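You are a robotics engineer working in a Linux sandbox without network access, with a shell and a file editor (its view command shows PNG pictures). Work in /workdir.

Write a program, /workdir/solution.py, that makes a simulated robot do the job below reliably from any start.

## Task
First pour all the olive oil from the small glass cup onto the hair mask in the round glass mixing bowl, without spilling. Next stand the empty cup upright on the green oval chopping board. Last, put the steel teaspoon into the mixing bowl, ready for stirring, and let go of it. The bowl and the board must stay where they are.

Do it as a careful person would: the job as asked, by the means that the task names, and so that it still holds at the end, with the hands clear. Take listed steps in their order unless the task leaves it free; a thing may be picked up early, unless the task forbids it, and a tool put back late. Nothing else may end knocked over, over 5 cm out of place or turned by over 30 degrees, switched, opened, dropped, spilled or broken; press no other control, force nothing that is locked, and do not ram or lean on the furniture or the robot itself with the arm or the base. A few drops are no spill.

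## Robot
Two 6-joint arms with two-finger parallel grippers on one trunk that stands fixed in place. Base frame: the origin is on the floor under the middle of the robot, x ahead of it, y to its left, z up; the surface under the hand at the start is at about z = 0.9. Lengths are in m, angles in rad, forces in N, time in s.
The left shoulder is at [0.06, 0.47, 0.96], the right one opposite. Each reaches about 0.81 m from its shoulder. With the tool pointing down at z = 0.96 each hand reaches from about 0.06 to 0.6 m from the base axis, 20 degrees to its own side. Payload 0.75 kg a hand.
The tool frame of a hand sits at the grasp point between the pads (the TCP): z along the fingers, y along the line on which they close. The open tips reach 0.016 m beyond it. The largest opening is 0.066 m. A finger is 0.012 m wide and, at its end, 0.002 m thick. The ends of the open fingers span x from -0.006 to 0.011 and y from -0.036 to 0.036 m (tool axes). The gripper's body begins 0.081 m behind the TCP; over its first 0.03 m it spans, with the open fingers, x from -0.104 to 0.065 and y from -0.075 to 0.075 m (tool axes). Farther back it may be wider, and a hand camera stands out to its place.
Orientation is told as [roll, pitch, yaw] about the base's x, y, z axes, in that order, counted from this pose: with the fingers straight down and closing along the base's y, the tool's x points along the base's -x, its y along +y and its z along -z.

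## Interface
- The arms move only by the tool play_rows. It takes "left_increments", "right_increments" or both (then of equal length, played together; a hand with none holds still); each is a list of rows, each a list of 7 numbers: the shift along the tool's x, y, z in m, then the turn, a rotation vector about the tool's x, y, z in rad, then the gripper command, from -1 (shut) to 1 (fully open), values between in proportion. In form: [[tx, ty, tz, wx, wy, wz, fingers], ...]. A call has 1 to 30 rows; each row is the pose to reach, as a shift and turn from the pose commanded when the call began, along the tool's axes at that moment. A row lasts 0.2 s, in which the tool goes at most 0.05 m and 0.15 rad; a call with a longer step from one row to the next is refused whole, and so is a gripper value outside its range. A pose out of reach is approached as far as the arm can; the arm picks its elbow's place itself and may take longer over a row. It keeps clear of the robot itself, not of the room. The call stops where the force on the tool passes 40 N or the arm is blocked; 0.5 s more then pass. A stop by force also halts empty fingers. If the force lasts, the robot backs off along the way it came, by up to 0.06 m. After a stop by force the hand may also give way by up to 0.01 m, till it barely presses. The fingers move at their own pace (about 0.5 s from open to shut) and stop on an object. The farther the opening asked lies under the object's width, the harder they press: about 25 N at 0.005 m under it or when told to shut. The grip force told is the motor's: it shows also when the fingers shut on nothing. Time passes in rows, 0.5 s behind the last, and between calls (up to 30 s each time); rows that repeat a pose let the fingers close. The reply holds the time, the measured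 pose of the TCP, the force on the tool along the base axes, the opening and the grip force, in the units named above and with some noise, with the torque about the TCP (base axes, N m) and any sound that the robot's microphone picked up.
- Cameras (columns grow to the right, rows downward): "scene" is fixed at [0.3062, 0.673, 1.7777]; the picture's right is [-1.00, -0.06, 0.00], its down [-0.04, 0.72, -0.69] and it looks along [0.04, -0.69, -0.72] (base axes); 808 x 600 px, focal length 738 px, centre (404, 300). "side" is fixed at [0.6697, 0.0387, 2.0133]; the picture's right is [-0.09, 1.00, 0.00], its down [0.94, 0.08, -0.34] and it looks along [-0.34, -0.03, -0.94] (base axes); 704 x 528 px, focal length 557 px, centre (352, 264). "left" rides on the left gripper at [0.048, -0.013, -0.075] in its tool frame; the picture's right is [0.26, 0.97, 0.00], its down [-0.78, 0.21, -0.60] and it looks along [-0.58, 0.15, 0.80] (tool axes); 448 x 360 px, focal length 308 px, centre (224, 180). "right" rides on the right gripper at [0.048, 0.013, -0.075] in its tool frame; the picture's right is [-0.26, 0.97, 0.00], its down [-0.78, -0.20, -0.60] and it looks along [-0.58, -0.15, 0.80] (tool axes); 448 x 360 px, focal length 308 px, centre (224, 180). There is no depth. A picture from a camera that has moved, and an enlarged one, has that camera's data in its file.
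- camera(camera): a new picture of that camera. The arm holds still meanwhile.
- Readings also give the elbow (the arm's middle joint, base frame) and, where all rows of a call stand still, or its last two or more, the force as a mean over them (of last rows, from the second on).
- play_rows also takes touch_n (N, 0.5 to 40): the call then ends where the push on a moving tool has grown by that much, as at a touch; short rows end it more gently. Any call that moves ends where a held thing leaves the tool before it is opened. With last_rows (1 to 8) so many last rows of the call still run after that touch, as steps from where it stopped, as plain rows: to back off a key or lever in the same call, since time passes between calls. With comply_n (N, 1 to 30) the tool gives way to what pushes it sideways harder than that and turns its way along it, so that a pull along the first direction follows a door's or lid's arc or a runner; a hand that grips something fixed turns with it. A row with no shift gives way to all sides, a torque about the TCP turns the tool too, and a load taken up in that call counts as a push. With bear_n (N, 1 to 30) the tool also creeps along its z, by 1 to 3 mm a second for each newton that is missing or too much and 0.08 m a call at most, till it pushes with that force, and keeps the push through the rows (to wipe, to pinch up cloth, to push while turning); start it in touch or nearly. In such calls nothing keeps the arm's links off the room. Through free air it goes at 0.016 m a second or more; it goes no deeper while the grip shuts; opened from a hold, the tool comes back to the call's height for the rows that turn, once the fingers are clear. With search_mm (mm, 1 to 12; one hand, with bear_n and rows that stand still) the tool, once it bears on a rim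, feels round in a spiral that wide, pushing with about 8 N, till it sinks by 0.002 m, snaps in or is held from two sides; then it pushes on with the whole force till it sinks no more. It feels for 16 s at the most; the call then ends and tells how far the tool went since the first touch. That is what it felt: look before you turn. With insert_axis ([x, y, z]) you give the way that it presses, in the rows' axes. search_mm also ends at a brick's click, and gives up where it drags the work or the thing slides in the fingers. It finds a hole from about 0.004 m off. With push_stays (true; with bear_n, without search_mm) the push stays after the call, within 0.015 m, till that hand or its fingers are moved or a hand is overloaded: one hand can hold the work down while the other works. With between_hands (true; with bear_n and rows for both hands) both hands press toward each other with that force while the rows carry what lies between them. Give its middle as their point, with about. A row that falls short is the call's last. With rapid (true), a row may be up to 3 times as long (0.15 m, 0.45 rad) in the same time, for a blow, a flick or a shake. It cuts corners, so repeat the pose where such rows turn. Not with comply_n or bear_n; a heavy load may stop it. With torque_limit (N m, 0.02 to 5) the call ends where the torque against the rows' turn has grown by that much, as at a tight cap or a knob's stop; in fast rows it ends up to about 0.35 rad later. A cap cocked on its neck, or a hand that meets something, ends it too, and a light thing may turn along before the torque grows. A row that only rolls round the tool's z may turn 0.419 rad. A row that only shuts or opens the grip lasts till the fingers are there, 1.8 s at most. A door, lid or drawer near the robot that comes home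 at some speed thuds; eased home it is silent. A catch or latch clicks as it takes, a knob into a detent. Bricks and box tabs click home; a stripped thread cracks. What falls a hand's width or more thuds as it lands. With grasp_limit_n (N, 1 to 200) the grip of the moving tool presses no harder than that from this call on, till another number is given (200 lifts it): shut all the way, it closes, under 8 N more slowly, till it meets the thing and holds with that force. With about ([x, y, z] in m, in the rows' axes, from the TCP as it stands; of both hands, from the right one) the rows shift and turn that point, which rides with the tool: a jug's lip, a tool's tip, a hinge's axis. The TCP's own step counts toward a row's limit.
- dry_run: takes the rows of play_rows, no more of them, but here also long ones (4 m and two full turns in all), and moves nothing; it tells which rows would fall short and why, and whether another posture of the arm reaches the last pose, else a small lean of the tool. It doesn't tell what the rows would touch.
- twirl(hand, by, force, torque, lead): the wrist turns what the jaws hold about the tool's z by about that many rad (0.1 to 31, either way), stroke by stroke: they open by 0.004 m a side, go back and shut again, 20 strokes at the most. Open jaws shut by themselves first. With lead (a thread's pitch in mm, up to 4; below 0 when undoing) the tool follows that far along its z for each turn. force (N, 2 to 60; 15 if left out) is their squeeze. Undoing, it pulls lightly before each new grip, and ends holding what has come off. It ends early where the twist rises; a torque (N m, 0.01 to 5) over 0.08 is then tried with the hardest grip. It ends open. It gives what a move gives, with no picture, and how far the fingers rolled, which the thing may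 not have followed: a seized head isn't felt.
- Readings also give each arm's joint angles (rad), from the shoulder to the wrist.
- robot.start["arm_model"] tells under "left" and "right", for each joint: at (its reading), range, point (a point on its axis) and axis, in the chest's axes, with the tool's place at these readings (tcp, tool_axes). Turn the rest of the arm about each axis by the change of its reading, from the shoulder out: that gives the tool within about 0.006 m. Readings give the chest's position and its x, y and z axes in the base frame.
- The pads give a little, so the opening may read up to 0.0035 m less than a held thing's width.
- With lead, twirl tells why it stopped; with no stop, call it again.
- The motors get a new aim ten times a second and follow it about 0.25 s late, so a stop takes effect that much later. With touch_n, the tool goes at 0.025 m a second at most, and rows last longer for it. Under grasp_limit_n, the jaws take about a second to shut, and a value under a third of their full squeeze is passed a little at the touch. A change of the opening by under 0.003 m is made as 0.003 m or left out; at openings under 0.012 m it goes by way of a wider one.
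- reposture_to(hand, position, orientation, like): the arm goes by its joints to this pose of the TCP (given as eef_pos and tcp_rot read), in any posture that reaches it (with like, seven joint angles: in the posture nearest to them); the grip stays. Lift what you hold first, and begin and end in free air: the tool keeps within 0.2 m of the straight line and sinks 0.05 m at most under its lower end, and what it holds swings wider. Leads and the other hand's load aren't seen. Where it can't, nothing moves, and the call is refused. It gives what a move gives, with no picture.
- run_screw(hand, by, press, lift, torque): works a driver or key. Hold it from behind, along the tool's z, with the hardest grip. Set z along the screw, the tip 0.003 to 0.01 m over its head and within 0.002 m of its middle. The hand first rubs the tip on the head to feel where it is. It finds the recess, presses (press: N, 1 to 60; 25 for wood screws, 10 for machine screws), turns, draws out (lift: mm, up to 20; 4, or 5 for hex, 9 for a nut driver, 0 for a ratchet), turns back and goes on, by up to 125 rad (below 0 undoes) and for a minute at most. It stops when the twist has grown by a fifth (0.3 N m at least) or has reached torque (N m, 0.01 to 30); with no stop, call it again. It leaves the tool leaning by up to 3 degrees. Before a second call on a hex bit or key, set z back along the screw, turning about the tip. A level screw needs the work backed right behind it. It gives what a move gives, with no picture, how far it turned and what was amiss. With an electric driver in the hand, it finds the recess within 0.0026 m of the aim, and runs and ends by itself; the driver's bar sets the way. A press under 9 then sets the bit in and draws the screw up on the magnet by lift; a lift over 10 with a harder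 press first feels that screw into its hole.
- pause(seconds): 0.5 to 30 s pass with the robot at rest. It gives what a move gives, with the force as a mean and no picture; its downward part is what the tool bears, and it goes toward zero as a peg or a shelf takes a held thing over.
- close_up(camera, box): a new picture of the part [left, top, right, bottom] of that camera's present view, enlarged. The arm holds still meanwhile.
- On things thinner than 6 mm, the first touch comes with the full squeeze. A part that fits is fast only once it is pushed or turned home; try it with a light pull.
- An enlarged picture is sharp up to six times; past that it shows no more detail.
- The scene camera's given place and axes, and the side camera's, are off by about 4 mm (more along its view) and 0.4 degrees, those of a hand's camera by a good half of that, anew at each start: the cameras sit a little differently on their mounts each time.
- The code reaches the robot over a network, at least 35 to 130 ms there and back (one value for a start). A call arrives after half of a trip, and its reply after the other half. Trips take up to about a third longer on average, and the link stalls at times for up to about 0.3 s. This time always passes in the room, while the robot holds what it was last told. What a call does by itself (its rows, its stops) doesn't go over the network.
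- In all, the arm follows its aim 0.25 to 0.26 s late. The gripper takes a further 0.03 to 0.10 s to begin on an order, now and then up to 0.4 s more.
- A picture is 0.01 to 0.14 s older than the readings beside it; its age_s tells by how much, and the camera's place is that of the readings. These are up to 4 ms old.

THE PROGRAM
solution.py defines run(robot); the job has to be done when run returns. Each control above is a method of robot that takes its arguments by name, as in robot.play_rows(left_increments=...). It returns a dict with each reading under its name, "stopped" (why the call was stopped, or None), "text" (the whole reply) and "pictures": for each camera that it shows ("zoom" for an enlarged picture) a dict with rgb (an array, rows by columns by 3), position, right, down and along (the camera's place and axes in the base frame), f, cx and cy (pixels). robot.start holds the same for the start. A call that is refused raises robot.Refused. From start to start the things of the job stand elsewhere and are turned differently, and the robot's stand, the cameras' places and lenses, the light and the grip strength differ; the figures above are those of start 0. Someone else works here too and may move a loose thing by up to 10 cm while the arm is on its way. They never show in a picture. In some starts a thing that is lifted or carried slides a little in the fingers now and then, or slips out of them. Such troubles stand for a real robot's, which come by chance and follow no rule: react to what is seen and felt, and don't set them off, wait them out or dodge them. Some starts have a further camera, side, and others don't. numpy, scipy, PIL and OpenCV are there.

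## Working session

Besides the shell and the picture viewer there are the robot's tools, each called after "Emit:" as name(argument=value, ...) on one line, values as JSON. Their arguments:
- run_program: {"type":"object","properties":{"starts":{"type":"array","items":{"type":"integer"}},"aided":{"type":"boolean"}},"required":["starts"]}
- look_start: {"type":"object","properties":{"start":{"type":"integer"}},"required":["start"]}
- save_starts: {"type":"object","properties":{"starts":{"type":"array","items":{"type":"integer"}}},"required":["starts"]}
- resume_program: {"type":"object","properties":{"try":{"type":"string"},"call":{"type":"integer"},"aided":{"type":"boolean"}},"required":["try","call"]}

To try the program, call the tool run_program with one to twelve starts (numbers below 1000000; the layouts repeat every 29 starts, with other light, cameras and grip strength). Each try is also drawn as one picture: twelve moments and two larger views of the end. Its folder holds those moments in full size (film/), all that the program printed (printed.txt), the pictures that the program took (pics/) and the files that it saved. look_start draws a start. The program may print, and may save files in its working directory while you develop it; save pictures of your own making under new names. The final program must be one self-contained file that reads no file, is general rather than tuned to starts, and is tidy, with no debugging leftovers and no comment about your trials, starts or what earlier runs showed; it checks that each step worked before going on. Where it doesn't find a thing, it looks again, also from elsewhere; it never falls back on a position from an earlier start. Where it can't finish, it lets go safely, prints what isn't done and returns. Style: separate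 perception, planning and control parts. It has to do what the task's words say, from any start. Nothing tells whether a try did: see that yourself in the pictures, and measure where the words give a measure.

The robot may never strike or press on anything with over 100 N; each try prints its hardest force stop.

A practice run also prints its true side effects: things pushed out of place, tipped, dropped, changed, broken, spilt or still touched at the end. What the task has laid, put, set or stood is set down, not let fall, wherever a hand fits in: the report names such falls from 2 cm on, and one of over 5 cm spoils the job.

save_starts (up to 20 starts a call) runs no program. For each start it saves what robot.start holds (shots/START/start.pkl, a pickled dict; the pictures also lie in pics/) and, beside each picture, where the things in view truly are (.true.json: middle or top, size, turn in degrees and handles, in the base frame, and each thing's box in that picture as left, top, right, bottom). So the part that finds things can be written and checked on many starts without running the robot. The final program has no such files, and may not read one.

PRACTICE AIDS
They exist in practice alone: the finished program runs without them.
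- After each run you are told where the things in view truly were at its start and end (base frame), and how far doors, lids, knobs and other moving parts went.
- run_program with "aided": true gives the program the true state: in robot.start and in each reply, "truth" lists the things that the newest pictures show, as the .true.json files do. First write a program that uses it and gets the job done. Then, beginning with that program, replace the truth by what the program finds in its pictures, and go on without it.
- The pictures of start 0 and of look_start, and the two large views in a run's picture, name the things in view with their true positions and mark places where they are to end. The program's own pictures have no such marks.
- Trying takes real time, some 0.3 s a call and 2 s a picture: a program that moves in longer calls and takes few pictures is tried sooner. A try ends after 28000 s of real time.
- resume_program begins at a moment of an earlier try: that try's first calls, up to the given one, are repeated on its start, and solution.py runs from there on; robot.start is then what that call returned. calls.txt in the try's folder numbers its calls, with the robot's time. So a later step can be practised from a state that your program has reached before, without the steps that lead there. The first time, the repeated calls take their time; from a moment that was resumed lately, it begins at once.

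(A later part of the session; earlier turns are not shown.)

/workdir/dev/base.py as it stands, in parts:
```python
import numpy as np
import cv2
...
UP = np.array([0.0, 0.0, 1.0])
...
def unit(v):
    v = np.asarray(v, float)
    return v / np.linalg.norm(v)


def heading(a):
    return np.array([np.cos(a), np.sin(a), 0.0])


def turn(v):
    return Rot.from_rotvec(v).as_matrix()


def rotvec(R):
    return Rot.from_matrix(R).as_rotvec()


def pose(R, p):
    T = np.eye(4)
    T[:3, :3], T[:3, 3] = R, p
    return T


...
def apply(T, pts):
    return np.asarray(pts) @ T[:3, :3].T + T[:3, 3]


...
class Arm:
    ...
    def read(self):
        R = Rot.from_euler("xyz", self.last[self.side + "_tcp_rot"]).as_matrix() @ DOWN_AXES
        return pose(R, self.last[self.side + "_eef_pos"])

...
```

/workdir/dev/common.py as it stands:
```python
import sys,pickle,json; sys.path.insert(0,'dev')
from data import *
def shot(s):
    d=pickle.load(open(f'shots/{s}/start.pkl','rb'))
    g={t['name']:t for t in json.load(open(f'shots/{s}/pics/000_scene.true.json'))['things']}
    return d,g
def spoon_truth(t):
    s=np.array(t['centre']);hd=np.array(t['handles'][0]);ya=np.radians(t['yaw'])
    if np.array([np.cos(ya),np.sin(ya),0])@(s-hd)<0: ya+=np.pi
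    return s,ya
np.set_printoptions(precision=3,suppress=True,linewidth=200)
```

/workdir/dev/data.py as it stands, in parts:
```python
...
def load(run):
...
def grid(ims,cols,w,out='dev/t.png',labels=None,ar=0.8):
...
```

View /workdir/dev/t.png

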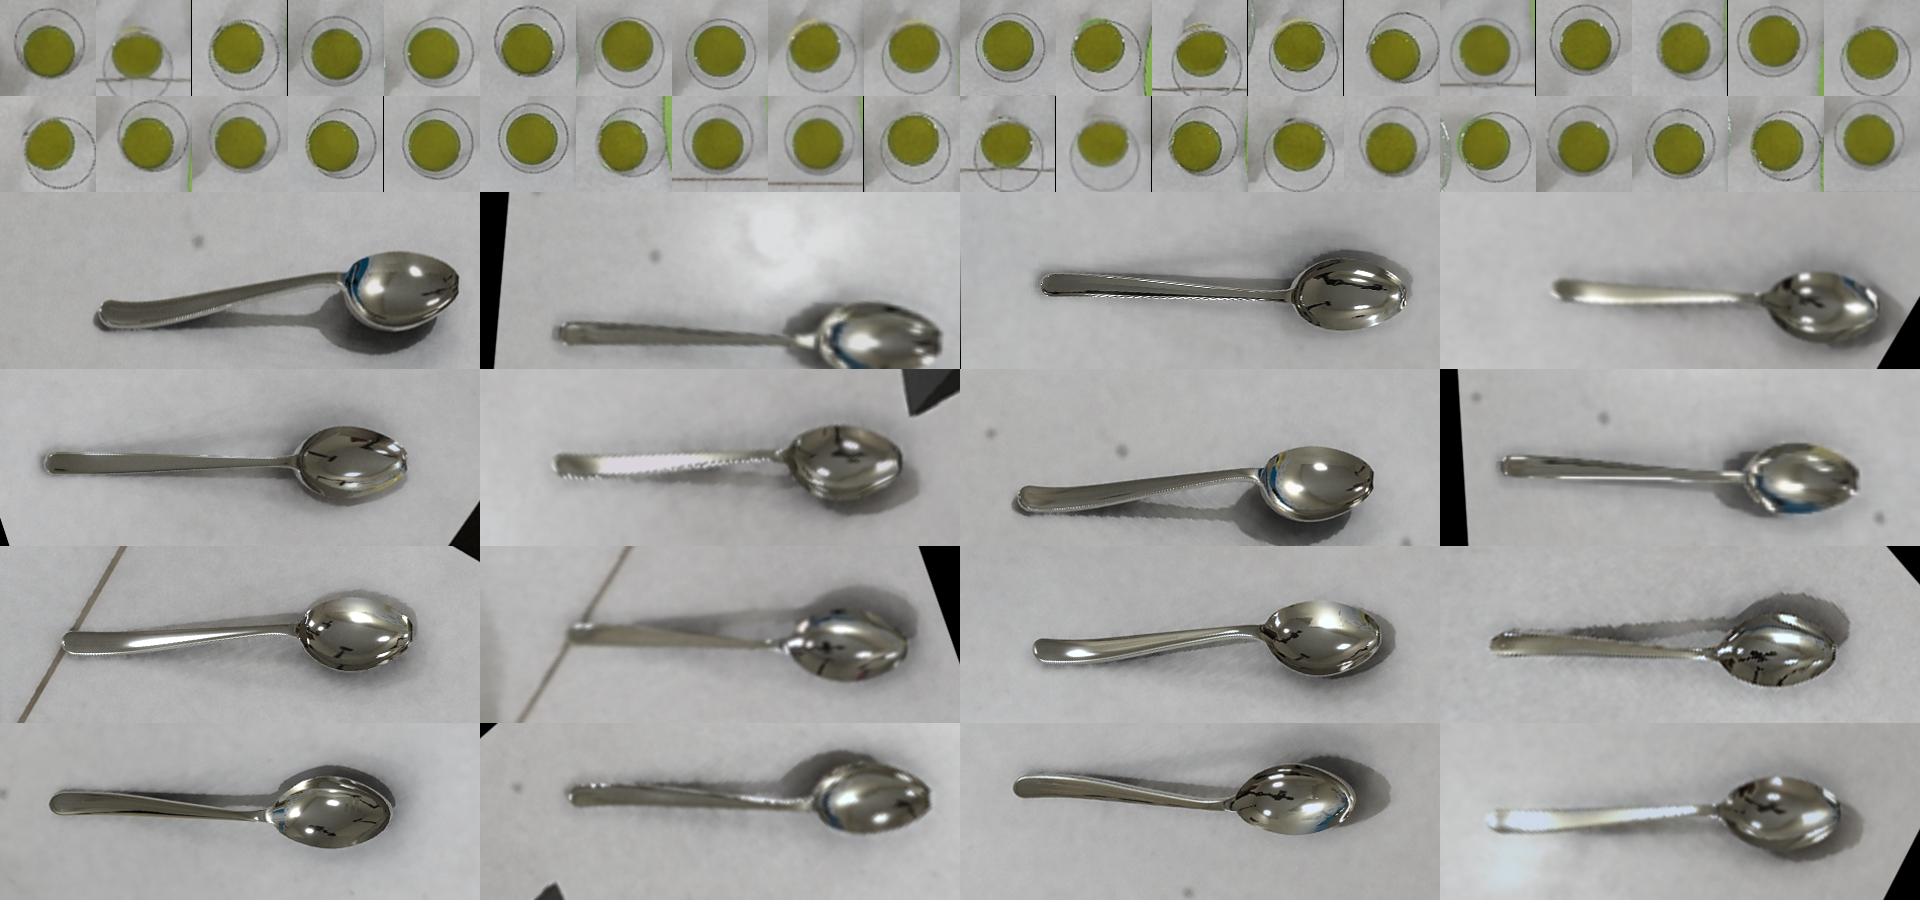

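```bash
cd /workdir; cat > dev/percept.py <<'E'
TABLE_Z = 0.9
CUP_HEIGHT, CUP_RIM = 0.051, 0.0381
BOWL_HEIGHT, BOWL_RIM = 0.071, 0.0818
MASK_LEVEL, MASK_RADIUS = 0.035, 0.0655
BOARD_AXES = (0.1715, 0.124)
SPOON_X = [-0.070, -0.067, -0.058, -0.040, -0.020, 0.0, 0.018, 0.024, 0.028, 0.035, 0.045, 0.055, 0.064, 0.070]
SPOON_HALF = [0.0015, 0.004, 0.0045, 0.004, 0.0033, 0.0026, 0.0021, 0.003, 0.009, 0.0132, 0.0145, 0.013, 0.009, 0.002]
SPOON_Z = [0.0025, 0.002, 0.0012, 0.003, 0.0068, 0.0105, 0.013, 0.012, 0.011, 0.0105, 0.0105, 0.0105, 0.0105, 0.0105]


def ramp(x, low, high):
    return np.clip((x - low) / (high - low), 0, 1)


def blur(image, sigma):
    return cv2.GaussianBlur(image, (0, 0), sigma)


def disc(radius):
    n = 2 * int(radius) + 1
    return cv2.getStructuringElement(cv2.MORPH_ELLIPSE, (n, n))


class View:
    """One picture with its camera; colours are given relative to the counter's own."""

    def __init__(self, pic, white=None):
        self.origin = np.array(pic["position"], float)
        self.axes = Rot.from_matrix(np.array([pic["right"], pic["down"], pic["along"]]).T).as_matrix()
        self.f, self.mid = pic["f"], np.array([pic["cx"] - 0.5, pic["cy"] - 0.5])
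        self.rgb = np.asarray(pic["rgb"], np.float32)
        self.white = self._counter_colour() if white is None else white
        self.rgb = self.rgb / self.white

    def project(self, pts):
        d = (np.asarray(pts) - self.origin) @ self.axes
        return self.mid + self.f * d[..., :2] / np.maximum(d[..., 2:], 1e-3)

    def depth(self, pts):
        return (np.asarray(pts) - self.origin) @ self.axes[:, 2]

    def colours(self, pts):
        uv = self.project(pts).astype(np.float32)
        return cv2.remap(self.rgb, uv[..., 0], uv[..., 1], cv2.INTER_LINEAR)

    def plan(self, low, high, z, step):
        xs, ys = np.arange(low[0], high[0], step), np.arange(low[1], high[1], step)
        pts = np.stack(np.broadcast_arrays(xs[:, None], ys[None, :], z), -1)
        return self.colours(pts), pts

    def facing(self, point, half, step):
        """The same picture as from a camera aimed at the point, with step metres a pixel there."""
        along = unit(point - self.origin)
        right = unit(np.cross(self.axes[:, 1], along))
        down = np.cross(along, right)
        n = int(half / step)
        span = np.arange(-n, n + 1) * step
        rgb = self.colours(point + span[None, :, None] * right + span[:, None, None] * down)
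        return View({"position": self.origin, "right": right, "down": down, "along": along, "rgb": rgb,
                     "f": np.linalg.norm(point - self.origin) / step, "cx": n + 0.5, "cy": n + 0.5}, np.float32(1))

    def _counter_colour(self):
        px = self.plan((0.2, -0.7), (0.8, 0.7), TABLE_Z, 0.004)[0].reshape(-1, 3)
        px = px[(px.min(1) > 0.68 * px.max(1)) & (px.min(1) > 50)]
        if len(px) < 50:
            return np.full(3, np.percentile(self.rgb, 75), np.float32)
        return np.median(px[px.sum(1) >= np.percentile(px.sum(1), 30)], axis=0)


def hidden(rgb, size):
    """Where the picture ends or shows something large and dark, as the robot is."""
    dark = cv2.morphologyEx((rgb.max(-1) < 0.42).astype(np.uint8), cv2.MORPH_OPEN, disc(size))
    return cv2.dilate(dark | (rgb.max(-1) == 0).astype(np.uint8), disc(3)) > 0


def edge_maps(rgb, unseen, bins=8):
    """For each direction, how sharply the picture changes along it."""
    smooth = blur(np.sqrt(rgb), 0.8)
    gx, gy = cv2.Sobel(smooth, -1, 1, 0) / 8, cv2.Sobel(smooth, -1, 0, 1) / 8
    maps = []
    for a in np.arange(bins) * np.pi / bins:
        c, s = np.float32(np.cos(a)), np.float32(np.sin(a))
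        edge = np.maximum(np.abs(c * gx + s * gy) - 0.7 * np.abs(c * gy - s * gx), 0).max(-1)
        maps.append(np.where(unseen, 0, edge / (edge + 0.012)).astype(np.float32))
    return maps


def ring(radius, z, eye=None, half_width=0.0, n=48):
    """Edge points and tangents of a circle, or of both sides of a round bead as the eye sees it."""
    a = np.arange(n) * 2 * np.pi / n
    out = np.column_stack([np.cos(a), np.sin(a), 0 * a])
    pts, tangents = radius * out + z * UP, np.cross(UP, out)
    if eye is None:
        return pts, tangents
    side = np.cross(tangents, pts - eye)
    side *= half_width / np.linalg.norm(side, axis=1, keepdims=True)
    return np.vstack([pts + side, pts - side]), np.vstack([tangents, tangents])


def cup_outline(eye):
    return ring(CUP_RIM, CUP_HEIGHT - 0.0012, eye, 0.0012)


def bowl_outline(eye):
    parts = ring(BOWL_RIM, BOWL_HEIGHT - 0.002, eye, 0.002), ring(MASK_RADIUS, MASK_LEVEL, n=64)
    return tuple(np.vstack(p) for p in zip(*parts))


def spoon_outline(eye=None):
    side = np.column_stack([SPOON_X, SPOON_HALF, SPOON_Z])
    loop = np.vstack([side, side[::-1] * [1, -1, 1], side[:1]])
    way = np.concatenate([[0], np.cumsum(np.linalg.norm(np.diff(loop, axis=0), axis=1))])
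    at = lambda s: np.column_stack([np.interp(s % way[-1], way, loop[:, k]) for k in range(3)])
    s = np.linspace(0, way[-1], 110, endpoint=False)
    return at(s), (at(s + 0.001) - at(s - 0.001)) / 0.002


Fit = namedtuple("Fit", "pose score seen")


def fit_outline(view, outline, guess, spread, step):
    """The pose near the guess in which the outline lies best on the picture's edges.

    spread: how far off the guess may be in x, y, z and about x, y, z; step: metres a pixel to work at."""
    pts, tangents = outline(apply(np.linalg.inv(guess), view.origin))
    pts, tangents = apply(guess, pts), tangents @ guess[:3, :3].T
    spread, middle = np.asarray(spread, float), pts.mean(0)
    arms = pts - middle
    patch = view.facing(middle, 1.25 * np.linalg.norm(arms, axis=1).max() + 3 * spread[:3].max(), step)
    unseen = hidden(patch.rgb, 7)
    maps = edge_maps(patch.rgb, unseen)
    size, uv = len(unseen), patch.project(pts)
    normals = (patch.project(pts + 1e-4 * tangents) - uv) @ [[0, 1], [-1, 0]]
    normals /= np.linalg.norm(normals, axis=1, keepdims=True)
    rows = size * (np.round(np.arctan2(normals[:, 1], normals[:, 0]) / np.pi * len(maps)) % len(maps))

    def pixels(x):
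        moved = middle + x[:, None, :3] + arms @ turn(x[:, 3:]).transpose(0, 2, 1)
        return np.clip(patch.project(moved), 0, size - 1).astype(np.float32)

    def match(x, stack):
        uv = pixels(x)
        return cv2.remap(stack, uv[..., 0], uv[..., 1] + rows.astype(np.float32), cv2.INTER_LINEAR).mean(1)

    def merit(x, stack):
        return match(x, stack) - 0.0015 * ((x / spread) ** 2).sum(1)

    jacobian = ((pixels(np.eye(6) * 1e-3) - uv) * normals).sum(-1) / 1e-3
    rng = np.random.default_rng(0)
    x = rng.normal(size=(8000, 6)) * spread
    for sigma, keep in ((3.0, 80), (1.5, 40), (0.7, 15)):
        stack = np.vstack([np.where(unseen, 0, blur(m, sigma) - blur(m, sigma + 4)) for m in maps])
        x = x[np.argsort(-merit(x, stack))[:keep]]
        for scale in (1.0, 1.0, 0.7, 0.7, 0.5, 0.4, 0.3, 0.2):
            shape = np.linalg.inv(jacobian @ jacobian.T / len(pts) / sigma ** 2 + np.diag(2 / spread ** 2))
            tries = x[:, None] + scale * rng.normal(size=(keep, 24, 6)) @ np.linalg.cholesky(shape).T
            tries[:, 0] = x
            x = tries[np.arange(keep), merit(tries.reshape(-1, 6), stack).reshape(keep, -1).argmax(1)]
    best = x[merit(x, stack).argmax()]
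    u, v = np.round(pixels(best[None])[0]).astype(int).T
    seen, R = 1 - unseen[v, u].mean(), turn(best[3:])
    found = pose(R @ guess[:3, :3], middle + best[:3] + R @ (guess[:3, 3] - middle))
    return Fit(found, float(match(best[None], stack)[0] / max(seen, 0.25)), seen)
E
cat >> dev/common.py <<'E'
def draw(v,outline,T,half=None,step=None):
    p,_=outline(apply(np.linalg.inv(T),v.origin)); p=apply(T,p)
    w=v.facing(p.mean(0),half,step) if half else v
    im=np.clip(w.rgb*190,0,255).astype(np.uint8).copy()
    for u in w.project(p): cv2.circle(im,(int(u[0]*16),int(u[1]*16)),10,(255,0,0),-1,cv2.LINE_AA,4)
    return im
E
sed -i 's/^import numpy as np$/from collections import namedtuple\nimport numpy as np/' dev/base.py
cat > dev/t_cup.py <<'E'
exec(open('dev/base.py').read());exec(open('dev/percept.py').read());exec(open('dev/common.py').read())
import time
ims=[];lab=[]
for s in [0,1,2,4,6,8,12,15]:
    L=load(f'runs/005_start{s}'); g={t['name']:t for t in L[0]['truth']}; c=np.array(g['small glass cup']['centre']);c[2]=.9
    G=pose(np.eye(3),c); 
    for e in L:
        if e.get('tag') in ('cup_far','cup_steep','cup_look','cup_near'):
            v=View(e['pictures']['left']); t=time.time()
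            f=fit_outline(v,cup_outline,G,[.01,.01,.01,.04,.04,.001],.0007)
            print(s,e['tag'],(apply(f.pose,[0,0,.051])-c-[0,0,.051])*1000,np.degrees(rotvec(f.pose[:3,:3]))[:2],'%.3f %.2f'%(f.score,f.seen),'%.1fs'%(time.time()-t))
            ims.append(draw(v,cup_outline,f.pose,.055,.00045));lab.append(f"{s} {e['tag']}")
grid(ims,8,240,labels=lab,ar=1)
E
python3 dev/t_cup.py
```

```text
0 cup_far [-0.683 -0.799  0.089] [-0.954 -1.06 ] 0.188 1.00 0.2s
0 cup_steep [-0.602 -1.261 -0.54 ] [-0.579 -1.029] 0.221 1.00 0.2s
0 cup_look [-0.357 -0.104  0.26 ] [-0.748 -0.727] 0.233 0.97 0.2s
0 cup_near [ 0.327 -0.8   -0.308] [-1.082  0.057] 0.275 0.80 0.2s
1 cup_far [-1.36  -8.021  1.116] [-1.17  -2.436] 0.225 1.00 0.2s
1 cup_steep [ 0.609 -4.267 -1.131] [-0.992 -1.939] 0.251 0.96 0.2s
1 cup_look [ 2.685 -0.777  0.474] [-0.823 -3.205] 0.230 0.93 0.2s
1 cup_near [ 2.712  0.813 -0.85 ] [-1.872 -2.546] 0.197 0.79 0.2s
2 cup_far [ 2.211 12.955 -1.282] [ 2.202 -3.144] 0.241 1.00 0.2s
2 cup_steep [-1.362  5.948 -0.589] [ 2.813 -2.601] 0.251 1.00 0.2s
2 cup_look [-7.004  2.982 -7.282] [ 2.576 -1.216] 0.203 1.00 0.2s
2 cup_near [-6.598  1.297 -7.938] [2.564 0.415] 0.191 0.64 0.2s
4 cup_far [-7.966 -8.415  4.008] [-1.142 -2.7  ] 0.215 1.00 0.2s
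4 cup_steep [-7.269 -3.5    4.499] [-2.024 -0.474] 0.220 1.00 0.2s
4 cup_look [-4.167  0.984  6.668] [-1.52  -1.408] 0.217 0.93 0.2s
4 cup_near [-3.529  1.541  4.934] [-1.193 -1.299] 0.235 0.69 0.2s
6 cup_far [ 2.733  3.88  -1.566] [-0.871 -0.949] 0.217 1.00 0.2s
6 cup_steep [ 1.514  0.911 -1.453] [-0.046 -0.431] 0.210 1.00 0.2s
6 cup_look [ 0.305 -1.153 -1.086] [-2.378 -1.148] 0.213 1.00 0.2s
6 cup_near [ 0.815 -2.233 -0.446] [-2.243 -1.159] 0.238 0.81 0.2s
8 cup_far [ 2.919  7.188 -0.301] [-0.289 -1.56 ] 0.181 1.00 0.2s
8 cup_steep [-0.394  3.496 -0.931] [-0.551 -0.87 ] 0.205 1.00 0.2s
8 cup_look [-2.152  1.891 -3.284] [ 0.039 -0.429] 0.194 0.97 0.2s
8 cup_near [-2.271  0.658 -3.34 ] [-1.118 -0.023] 0.216 0.69 0.2s
12 cup_far [7.028 3.951 3.303] [-0.089 -3.177] 0.241 1.00 0.2s
12 cup_steep [ 1.579 -1.227  0.61 ] [ 0.185 -2.703] 0.246 1.00 0.2s
12 cup_look [-0.46  -2.387 -2.629] [ 0.331 -2.049] 0.223 0.98 0.2s
12 cup_near [ 0.621 -4.81  -4.37 ] [-0.69  -0.341] 0.244 0.74 0.2s
15 cup_far [-5.511 -5.705  4.932] [-2.579  0.002] 0.224 1.00 0.2s
15 cup_steep [-2.452 -2.113  4.134] [-2.333  0.652] 0.242 1.00 0.2s
15 cup_look [1.686 0.068 6.435] [-2.313 -0.786] 0.219 0.96 0.2s
15 cup_near [1.595 1.698 8.043] [-3.612  0.579] 0.199 0.83 0.2s
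```

View /workdir/dev/t.png

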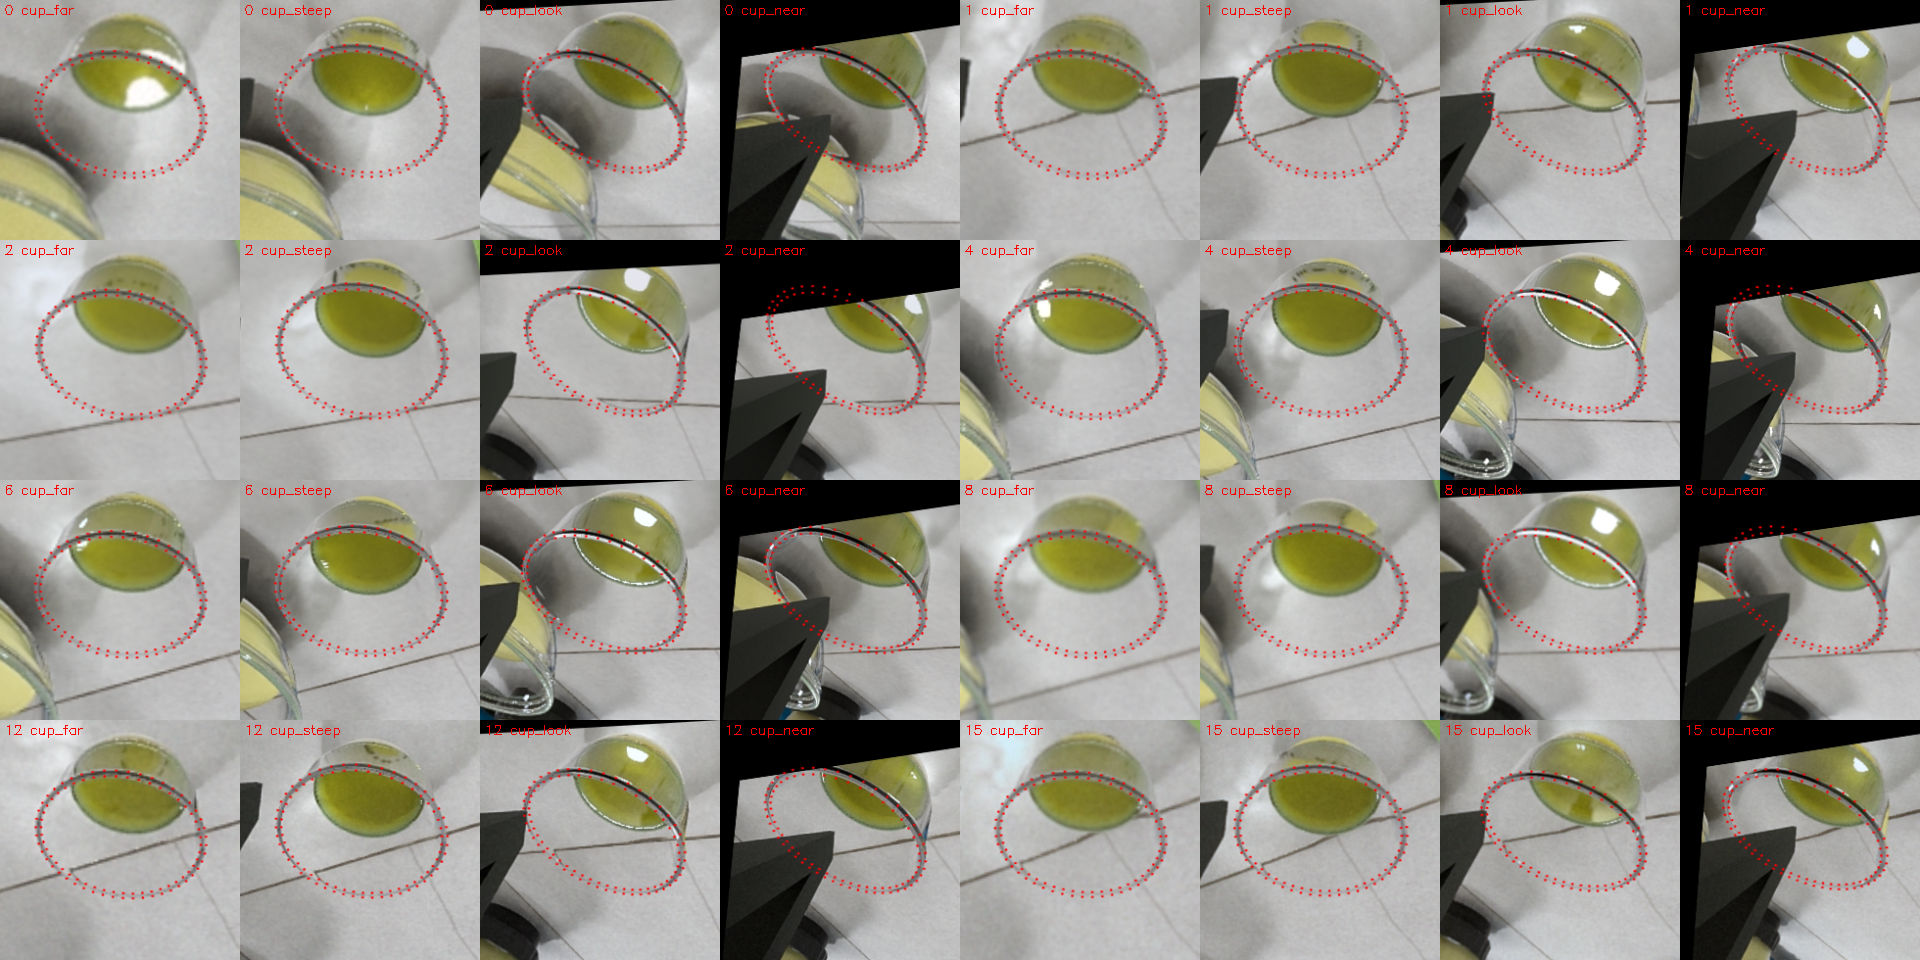

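```bash
cd /workdir; cat > dev/t_bs.py <<'E'
exec(open('dev/base.py').read());exec(open('dev/percept.py').read());exec(open('dev/common.py').read())
ims=[];lab=[]
for s in [0,1,2,4,6,8,12,15]:
    L=load(f'runs/005_start{s}'); g={t['name']:t for t in L[0]['truth']}; b=np.array(g['glass mixing bowl']['centre']);b[2]=.9
    c,ya=spoon_truth(g['teaspoon']);c[2]=.9; out=f'{s}'
    for e in L:
        tag=e.get('tag','')
        if tag.startswith('bowl') or e['i']==2:
            v=View(list(e['pictures'].values())[0])
            f=fit_outline(v,bowl_outline,pose(np.eye(3),b),[.012,.012,.01,.04,.04,.001],.0012)
            out+=f" |B {((apply(f.pose,[0,0,.05])-b-[0,0,.05])*1000).round()} {np.degrees(rotvec(f.pose[:3,:3]))[:2].round()} {f.score:.2f}"
            ims.append(draw(v,bowl_outline,f.pose,.11,.0009));lab.append(f"{s} {tag}")
        if tag.startswith('spoon') or e['i']==3:
            v=View(list(e['pictures'].values())[0])
            f=fit_outline(v,spoon_outline,pose(turn(ya*UP),c),[.01,.01,.008,.02,.02,.06],.0007)
            out+=f" |S {((apply(f.pose,[0,0,0])-c)*1000).round()} {np.degrees(rotvec(f.pose[:3,:3]@turn(-ya*UP))).round()} {f.score:.2f}"
            ims.append(draw(v,spoon_outline,f.pose,.085,.0007));lab.append(f"{s} {tag}")
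    print(out)
grid(ims[:40],8,240,labels=lab,ar=1)
E
python3 dev/t_bs.py
```

```text
0 |B [13.  9.  4.] [ 1. -0.] 0.19 |S [17.  0. -3.] [-1. -0.  1.] 0.27 |B [ 1. -1. -3.] [-0. -0.] 0.16 |S [ 7. 19.  9.] [-0. -1.  0.] 0.30 |S [ 5. 14. -2.] [ 0. -1. -0.] 0.29 |S [-3. 13. -7.] [ 0. -0. -1.] 0.32 |B [-7. 25. 21.] [4. 2.] 0.18 |B [-3. 10. 22.] [ 5. -1.] 0.19
1 |B [-6. -1. 10.] [-1. -2.] 0.22 |S [-7. -1.  6.] [1. 0. 1.] 0.16 |B [  1. -10.  -4.] [-0. -2.] 0.17 |S [ -8.  -1. -14.] [1. 1. 6.] 0.18 |S [-3. -4. -7.] [-0.  2.  5.] 0.21 |S [  9.  -8. -12.] [0. 1. 6.] 0.19 |B [-7. -6. -9.] [-2.  0.] 0.20 |B [ -1.  -5. -12.] [-4. -0.] 0.22
2 |B [ 3. -7. -0.] [-1. -1.] 0.19 |S [ 3. -5.  1.] [-0. -1. -0.] 0.21 |B [ 6.  9. -6.] [ 2. -2.] 0.18 |S [-3. -0. -0.] [0. 0. 2.] 0.23 |S [ 0. -2.  3.] [-0. -0.  1.] 0.19 |S [  9. -11. -13.] [1. 0. 2.] 0.17 |B [-3. -3.  1.] [-1.  0.] 0.18 |B [-3. -4. -1.] [-2.  0.] 0.22
4 |B [-3.  7. -2.] [0. 2.] 0.16 |S [ 1.  5. -8.] [1. 1. 0.] 0.25 |B [-6. -7.  1.] [-1. -1.] 0.17 |S [-2.  6. -2.] [-1. -0.  2.] 0.24 |S [-1.  2. -4.] [-1. -0.  2.] 0.25 |S [-10.   2. -14.] [-0. -1.  2.] 0.32 |B [-3.  6. -1.] [1. 0.] 0.18 |B [0. 3. 0.] [-0. -1.] 0.20
6 |B [ 2. -0.  6.] [-1. -1.] 0.18 |S [0. 0. 3.] [-0. -0. -1.] 0.16 |B [ 3.  4. -2.] [0. 1.] 0.17 |S [-1. -6.  2.] [0. 0. 1.] 0.19 |S [-0. -6.  2.] [ 0. -0.  2.] 0.19 |S [ 10.   5. -16.] [-0.  1.  2.] 0.17 |B [-4. -7.  2.] [-2. -0.] 0.18 |B [-5. -6. -2.] [-2. -1.] 0.20
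8 |B [  5. -15.  11.] [-1. -0.] 0.19 |S [ 2. -7.  5.] [0. 0. 1.] 0.19 |B [ 3.  6. -1.] [ 0. -0.] 0.17 |S [9. 2. 0.] [ 1. -0.  0.] 0.21 |S [ 5.  2. -1.] [ 0. -0.  0.] 0.19 |S [-5.  1.  8.] [-0. -0. -1.] 0.18 |B [8. 9. 5.] [-0. -0.] 0.17 |B [2. 9. 6.] [ 0. -3.] 0.20
12 |B [-3. -6. 11.] [-0. -1.] 0.20 |S [-7.  3.  1.] [-0.  1.  1.] 0.24 |B [ 8. -3.  1.] [-0. -2.] 0.17 |S [  5. -10.   1.] [-1.  0. -2.] 0.22 |S [ 5. -3. -2.] [-1. -0. -2.] 0.24 |S [ 1. -3. -2.] [-0. -0. -2.] 0.25 |B [ 7. -7.  1.] [-1. -1.] 0.18 |B [-0. -3.  0.] [-1.  0.] 0.23
15 |B [5. 7. 6.] [0. 1.] 0.18 |S [9. 3. 0.] [ 0. -1.  0.] 0.24 |B [-6. -3.  6.] [-1.  1.] 0.17 |S [ 4. -3. -0.] [1. 1. 1.] 0.19 |S [ 5. -3.  4.] [-1. -1. -1.] 0.17 |S [11. -6. -7.] [0. 0. 0.] 0.18 |B [ 3. -0.  5.] [-1. -1.] 0.17 |B [-3.  5.  4.] [-1. -1.] 0.20
```

View /workdir/dev/t.png

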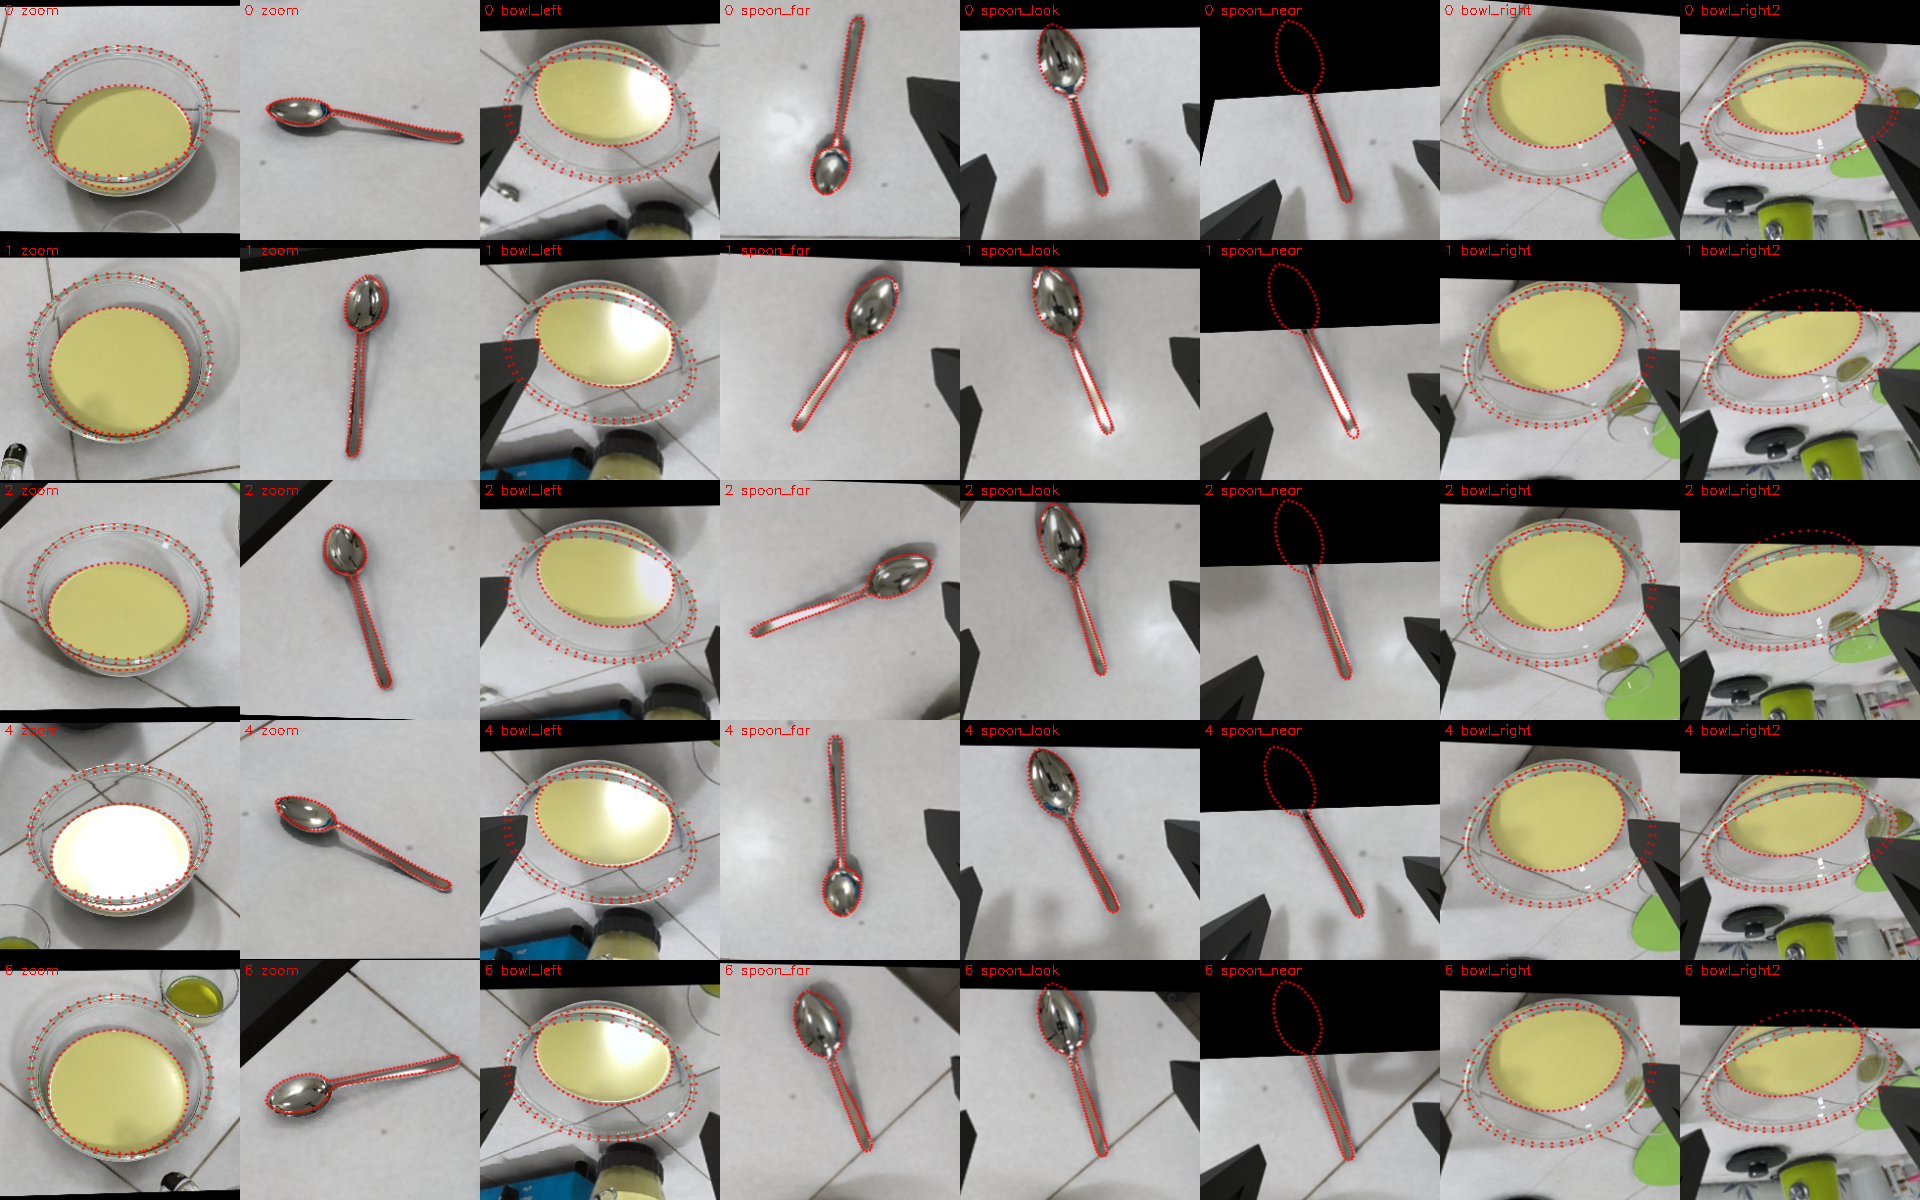

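```bash
cd /workdir; cat > dev/coarse.py <<'E'


WORK_LOW, WORK_HIGH = (0.1, -0.75), (0.85, 0.7)


def hues(rgb):
    green = np.maximum(rgb[..., 1], 1e-3)
    return rgb[..., 0] / green, rgb[..., 2] / green


def mask_colour(rgb):
    red, blue = hues(rgb)
    yellow = ramp(blue, 0.9, 0.78) * ramp(red, 0.88, 0.95) * ramp(blue, 0.3, 0.45)
    return np.maximum(yellow, 0.65 * ramp(rgb[..., 1], 1.12, 1.25))


def oil_colour(rgb):
    red, blue = hues(rgb)
    return ramp(blue, 0.85, 0.7) * ramp(red, 0.86, 0.93) * np.maximum(ramp(blue, 0.5, 0.4), 0.8 * ramp(rgb[..., 1], 0.9, 0.8))


def board_colour(rgb):
    red, blue = hues(rgb)
    return ramp(red, 0.93, 0.87) * ramp(blue, 0.92, 0.82)


def steel_colour(rgb):
    grey = np.clip(rgb.mean(-1) * 160, 0, 255).astype(np.uint8)
    ground = cv2.medianBlur(grey, 45).astype(np.float32) + 1
    rough = cv2.morphologyEx(grey, cv2.MORPH_GRADIENT, disc(1)) / ground
    return np.maximum(ramp(np.abs(grey / ground - 1), 0.06, 0.25), ramp(rough, 0.12, 0.35))


def oval(a, b):
    return lambda x, y: np.hypot(x / a, y / b) < 1


def spoon_shape(x, y):
    return (np.abs(x) < SPOON_X[-1]) & (np.abs(y) < np.interp(x, SPOON_X, SPOON_HALF) + 0.001)


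Kind = namedtuple("Kind", "name colour shape radius level border yaws grid outline step")
CUP = Kind("cup", oil_colour, oval(0.028, 0.028), 0.04, 0.014, (0.006, 0.02), [0.0], 0.003, cup_outline, 0.0007)
BOWL = Kind("bowl", mask_colour, oval(0.064, 0.064), 0.085, MASK_LEVEL, (0.006, 0.02), [0.0], 0.004, bowl_outline, 0.0012)
BOARD = Kind("board", board_colour, oval(*BOARD_AXES), 0.172, 0.005, (0.005, 0.04), np.arange(12) * np.pi / 12, 0.005, None, None)
SPOON = Kind("spoon", steel_colour, spoon_shape, 0.072, 0.007, (0.005, 0.018), np.arange(72) * np.pi / 36, 0.0015, spoon_outline, 0.0007)


def candidates(view, kind, low=WORK_LOW, high=WORK_HIGH, count=3):
    """The places on the counter whose colours are most like the thing's, best first, as (likeness, pose)."""
    margin = kind.radius + kind.border[1]
    rgb, pts = view.plan(np.subtract(low, margin), np.add(high, margin), TABLE_Z + kind.level, kind.grid)
    unseen = hidden(rgb, 0.012 / kind.grid)
    colour = kind.colour(rgb)
    inner = np.where(unseen, 0.3, colour).astype(np.float32)
    outer = np.where(unseen, 0.3, colour).astype(np.float32)
    n = int(margin / kind.grid)
    x, y = np.mgrid[-n:n + 1, -n:n + 1] * kind.grid
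    scores = []
    for a in kind.yaws:
        body = kind.shape(np.cos(a) * x + np.sin(a) * y, np.cos(a) * y - np.sin(a) * x)
        away = cv2.distanceTransform((~body).astype(np.uint8), cv2.DIST_L2, 5) * kind.grid
        around = (away > kind.border[0]) & (away < kind.border[1])
        stencil = (body / body.sum() - around / around.sum()).astype(np.float32)
        scores.append(cv2.matchTemplate(inner, stencil, cv2.TM_CCORR))
    score, yaw, pts = np.max(scores, 0), np.argmax(scores, 0), pts[n:-n, n:-n]
    found = []
    for _ in range(count):
        i = np.unravel_index(score.argmax(), score.shape)
        found.append((float(score[i]), pose(turn(kind.yaws[yaw[i]] * UP), [*pts[i][:2], TABLE_Z])))
        score[np.linalg.norm(pts - pts[i], axis=-1) < kind.radius] = -1
    return found
E
cat > dev/t_coarse.py <<'E'
exec(open('dev/base.py').read());exec(open('dev/percept.py').read());exec(open('dev/coarse.py').read());exec(open('dev/common.py').read())
import time
names={'cup':'small glass cup','bowl':'glass mixing bowl','board':'oval chopping board','spoon':'teaspoon'}
for kind in [k for k in [BOWL,CUP,BOARD,SPOON] if k.name in sys.argv[1:]]:
  T=[];F=[];t0=time.time()
  for s in range(40):
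    d,g=shot(s)
    for cam in ['scene','side']:
        v=View(d['pictures'][cam]); c=np.array(g[names[kind.name]]['centre'][:2]); C=candidates(v,kind)
        rows=[]
        for sc,P in C:
            e=np.linalg.norm(P[:2,3]-c); f=fit_outline(v,kind.outline,P,[.005,.005,.002,.005,.005,.05],kind.step).score if kind.outline else 0
            if kind is SPOON and P[:3,0]@heading(spoon_truth(g['teaspoon'])[1])<.9: e+=1
            rows.append((sc,f,e)); (T if e<.03 else F).append((sc,f,e))
        if rows[0][2]>.03: print(kind.name,s,cam,np.array(rows).round(2).tolist(),C[0][1][:2,3])
  print(kind.name,len(T),'true',np.percentile(T,[0,5,50,100],axis=0).T.tolist().__repr__()[:0],np.percentile(T,[0,5,50,100],axis=0).T.ravel(),'false',np.percentile(F,[50,95,100],axis=0).T[:2].ravel(),time.time()-t0)
E
(python3 dev/t_coarse.py bowl cup board > dev/o1.txt &) ; python3 dev/t_coarse.py spoon; sleep 20; cat dev/o1.txt
```

```text
spoon 3 scene [[0.63, 0.13, 1.37], [0.58, 0.11, 1.13], [0.58, 0.08, 1.69]] [0.437 0.153]
spoon 14 scene [[0.65, 0.12, 1.48], [0.65, 0.14, 0.01], [0.64, 0.11, 1.56]] [ 0.65  -0.582]
spoon 79 true  [0.652 0.713 0.911 0.979 0.143 0.184 0.234 0.311 0.001 0.002 0.006 0.022] false [0.625 0.69  0.779 0.096 0.169 0.265] 107.79343104362488
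bowl 4 scene [[0.65, 0.11, 0.28], [0.6, 0.15, 0.01], [0.18, 0.05, 0.66]] [ 0.711 -0.139]
bowl 21 scene [[0.76, 0.07, 0.33], [0.5, 0.05, 0.64], [0.43, 0.15, 0.03]] [ 0.703 -0.107]
bowl 22 scene [[0.8, 0.07, 0.26], [0.75, 0.19, 0.01], [0.51, 0.04, 0.6]] [ 0.695 -0.091]
bowl 24 scene [[0.78, 0.08, 0.28], [0.6, 0.18, 0.01], [0.18, 0.05, 0.28]] [ 0.675 -0.107]
bowl 36 scene [[0.57, 0.06, 0.31], [0.47, 0.16, 0.02], [0.21, 0.06, 0.21]] [ 0.747 -0.143]
bowl 80 true  [0.426 0.744 0.959 0.997 0.131 0.142 0.172 0.214 0.    0.001 0.006 0.026] false [0.484 0.795 0.858 0.058 0.108 0.172] 62.81427884101868
cup 80 true  [0.431 0.706 0.897 0.974 0.132 0.143 0.196 0.253 0.001 0.002 0.006 0.016] false [0.245 0.38  0.466 0.06  0.116 0.274] 42.83515024185181
board 80 true  [0.452 0.736 0.974 0.984 0.    0.    0.    0.    0.002 0.002 0.006 0.018] false [0.109 0.204 0.244 0.    0.    0.   ] 3.154038429260254
```

```bash
cd /workdir; cat > dev/t_false.py <<'E'
exec(open('dev/base.py').read());exec(open('dev/percept.py').read());exec(open('dev/coarse.py').read());exec(open('dev/common.py').read())
names={'cup':'small glass cup','bowl':'glass mixing bowl','board':'oval chopping board','spoon':'teaspoon'}
R=[]
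for kind in [BOWL,CUP,SPOON]:
  rr=[]
  for s in range(40):
    d,g=shot(s)
    for cam in ['scene','side']:
        v=View(d['pictures'][cam]); c=np.array(g[names[kind.name]]['centre'][:2])
        for sc,P in candidates(v,kind):
            e=np.linalg.norm(P[:2,3]-c); f=fit_outline(v,kind.outline,P,[.005,.005,.002,.005,.005,.05],kind.step)
            rr.append((e<.035,sc*f.score,f'{s}{cam[:2]} {sc:.2f} {f.score:.2f} {f.seen:.2f}',draw(v,kind.outline,f.pose,.11,.0011)))
  F=sorted([r for r in rr if not r[0]],key=lambda r:-r[1]); T=sorted([r for r in rr if r[0]],key=lambda r:r[1])
  R+=F[:9 if kind is SPOON else 4]+T[:9 if kind is SPOON else 5]
grid([r[3] for r in R],9,200,labels=[('T ' if r[0] else 'F ')+r[2] for r in R],ar=1)
E
python3 dev/t_false.py
```

```text
(no output)
```

View /workdir/dev/t.png

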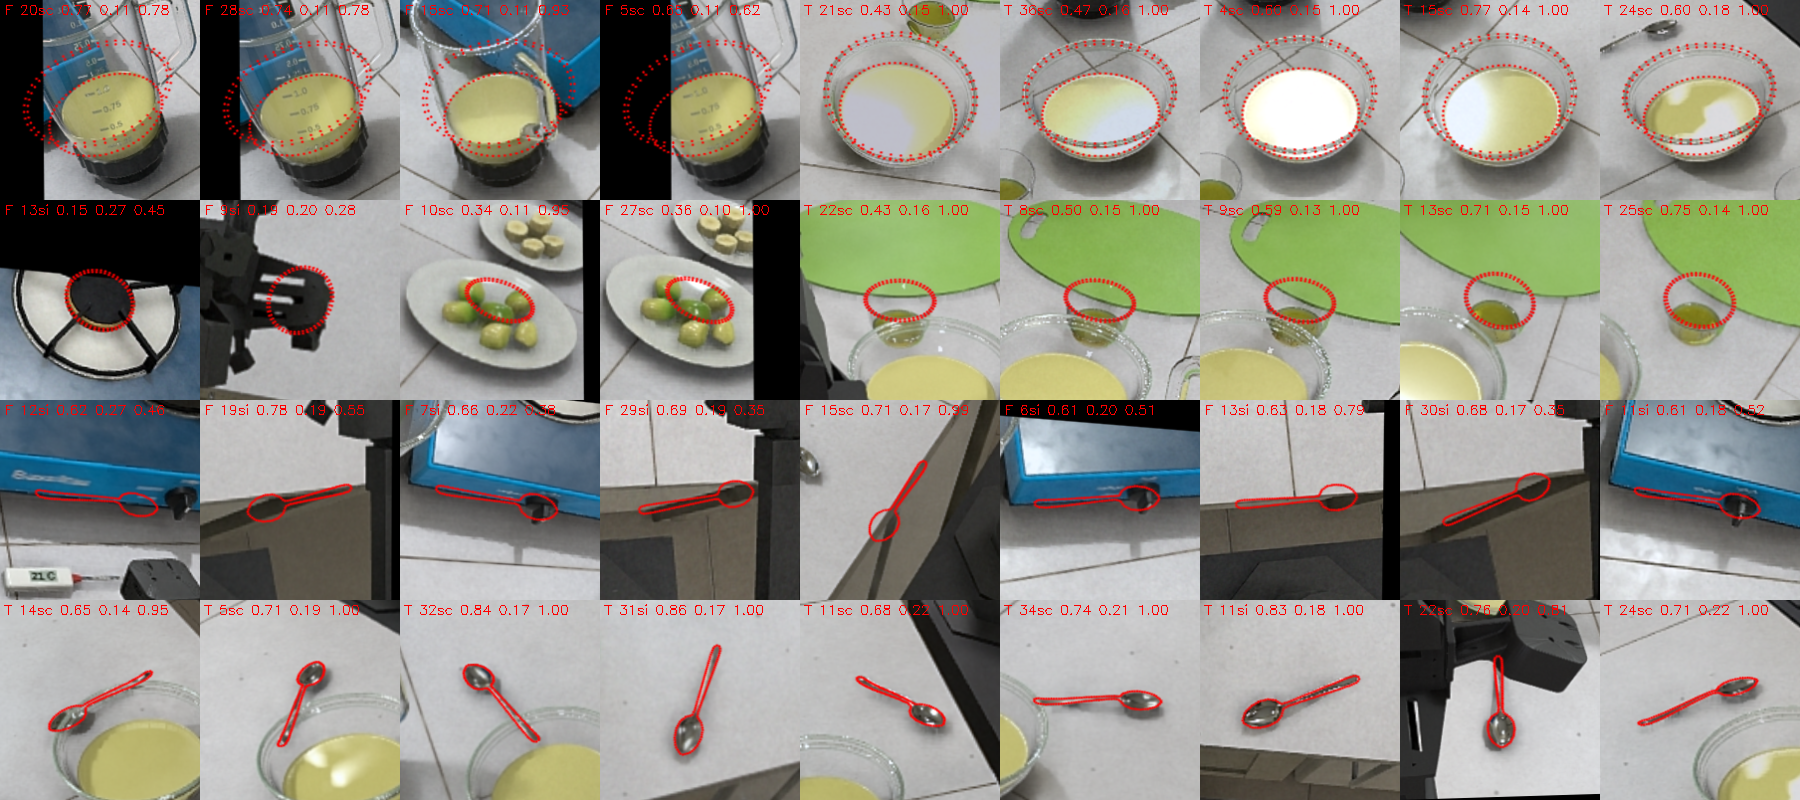

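```bash
cd /workdir; cat > dev/t_cal.py <<'E'
exec(open('dev/base.py').read());exec(open('dev/percept.py').read());exec(open('dev/coarse.py').read());exec(open('dev/common.py').read())
L=load('runs/005_start4'); print([t for t in L[-1]['truth'] if 'jug' in t['name']])
ims=[]
for s in [0,4,8,5,3,20]:
    d,g=shot(s); b=np.array(g['oval chopping board']['centre']); j=np.array([b[0]+.191,b[1]-.455,.9])
    v=View(d['pictures']['scene']); w=v.facing(j+UP*.11,.17,.0008); im=np.clip(w.rgb*190,0,255).astype(np.uint8).copy()
    j=j+np.array([.02,-.005,0])*0
    for r,z in [(.05,0),(.052,.085),(.07,.22)]:
        for u in w.project(ring(r,z)[0]+j): cv2.circle(im,(int(u[0]),int(u[1])),1,(255,0,0),-1)
    ims.append(im)
# bowl radial profile
for s in [1,6,8]:
    L=load(f'runs/005_start{s}'); g={t['name']:t for t in L[0]['truth']}; b=np.array(g['glass mixing bowl']['centre']);b[2]=.9
    v=View(L[2]['pictures']['zoom']); f=fit_outline(v,bowl_outline,pose(np.eye(3),b),[.012,.012,.004,.005,.005,.001],.0008)
    ims.append(draw(v,bowl_outline,f.pose,.095,.0003))
grid(ims[:6],6,320,'dev/a.png',ar=1); grid(ims[6:],3,640,'dev/b.png',ar=1)
cv2.imwrite('dev/t.png',np.vstack([cv2.imread('dev/a.png'),cv2.imread('dev/b.png')]))
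E
python3 dev/t_cal.py
```

```text
[{'name': 'blender jug', 'centre': [0.661, -0.117, 1.011], 'size': [0.179, 0.128, 0.222], 'yaw': -15.0, 'tilt': 0, 'foot_top_z': [0.9, 1.122], 'handles': [[0.585, -0.097, 1.05]]}]
```

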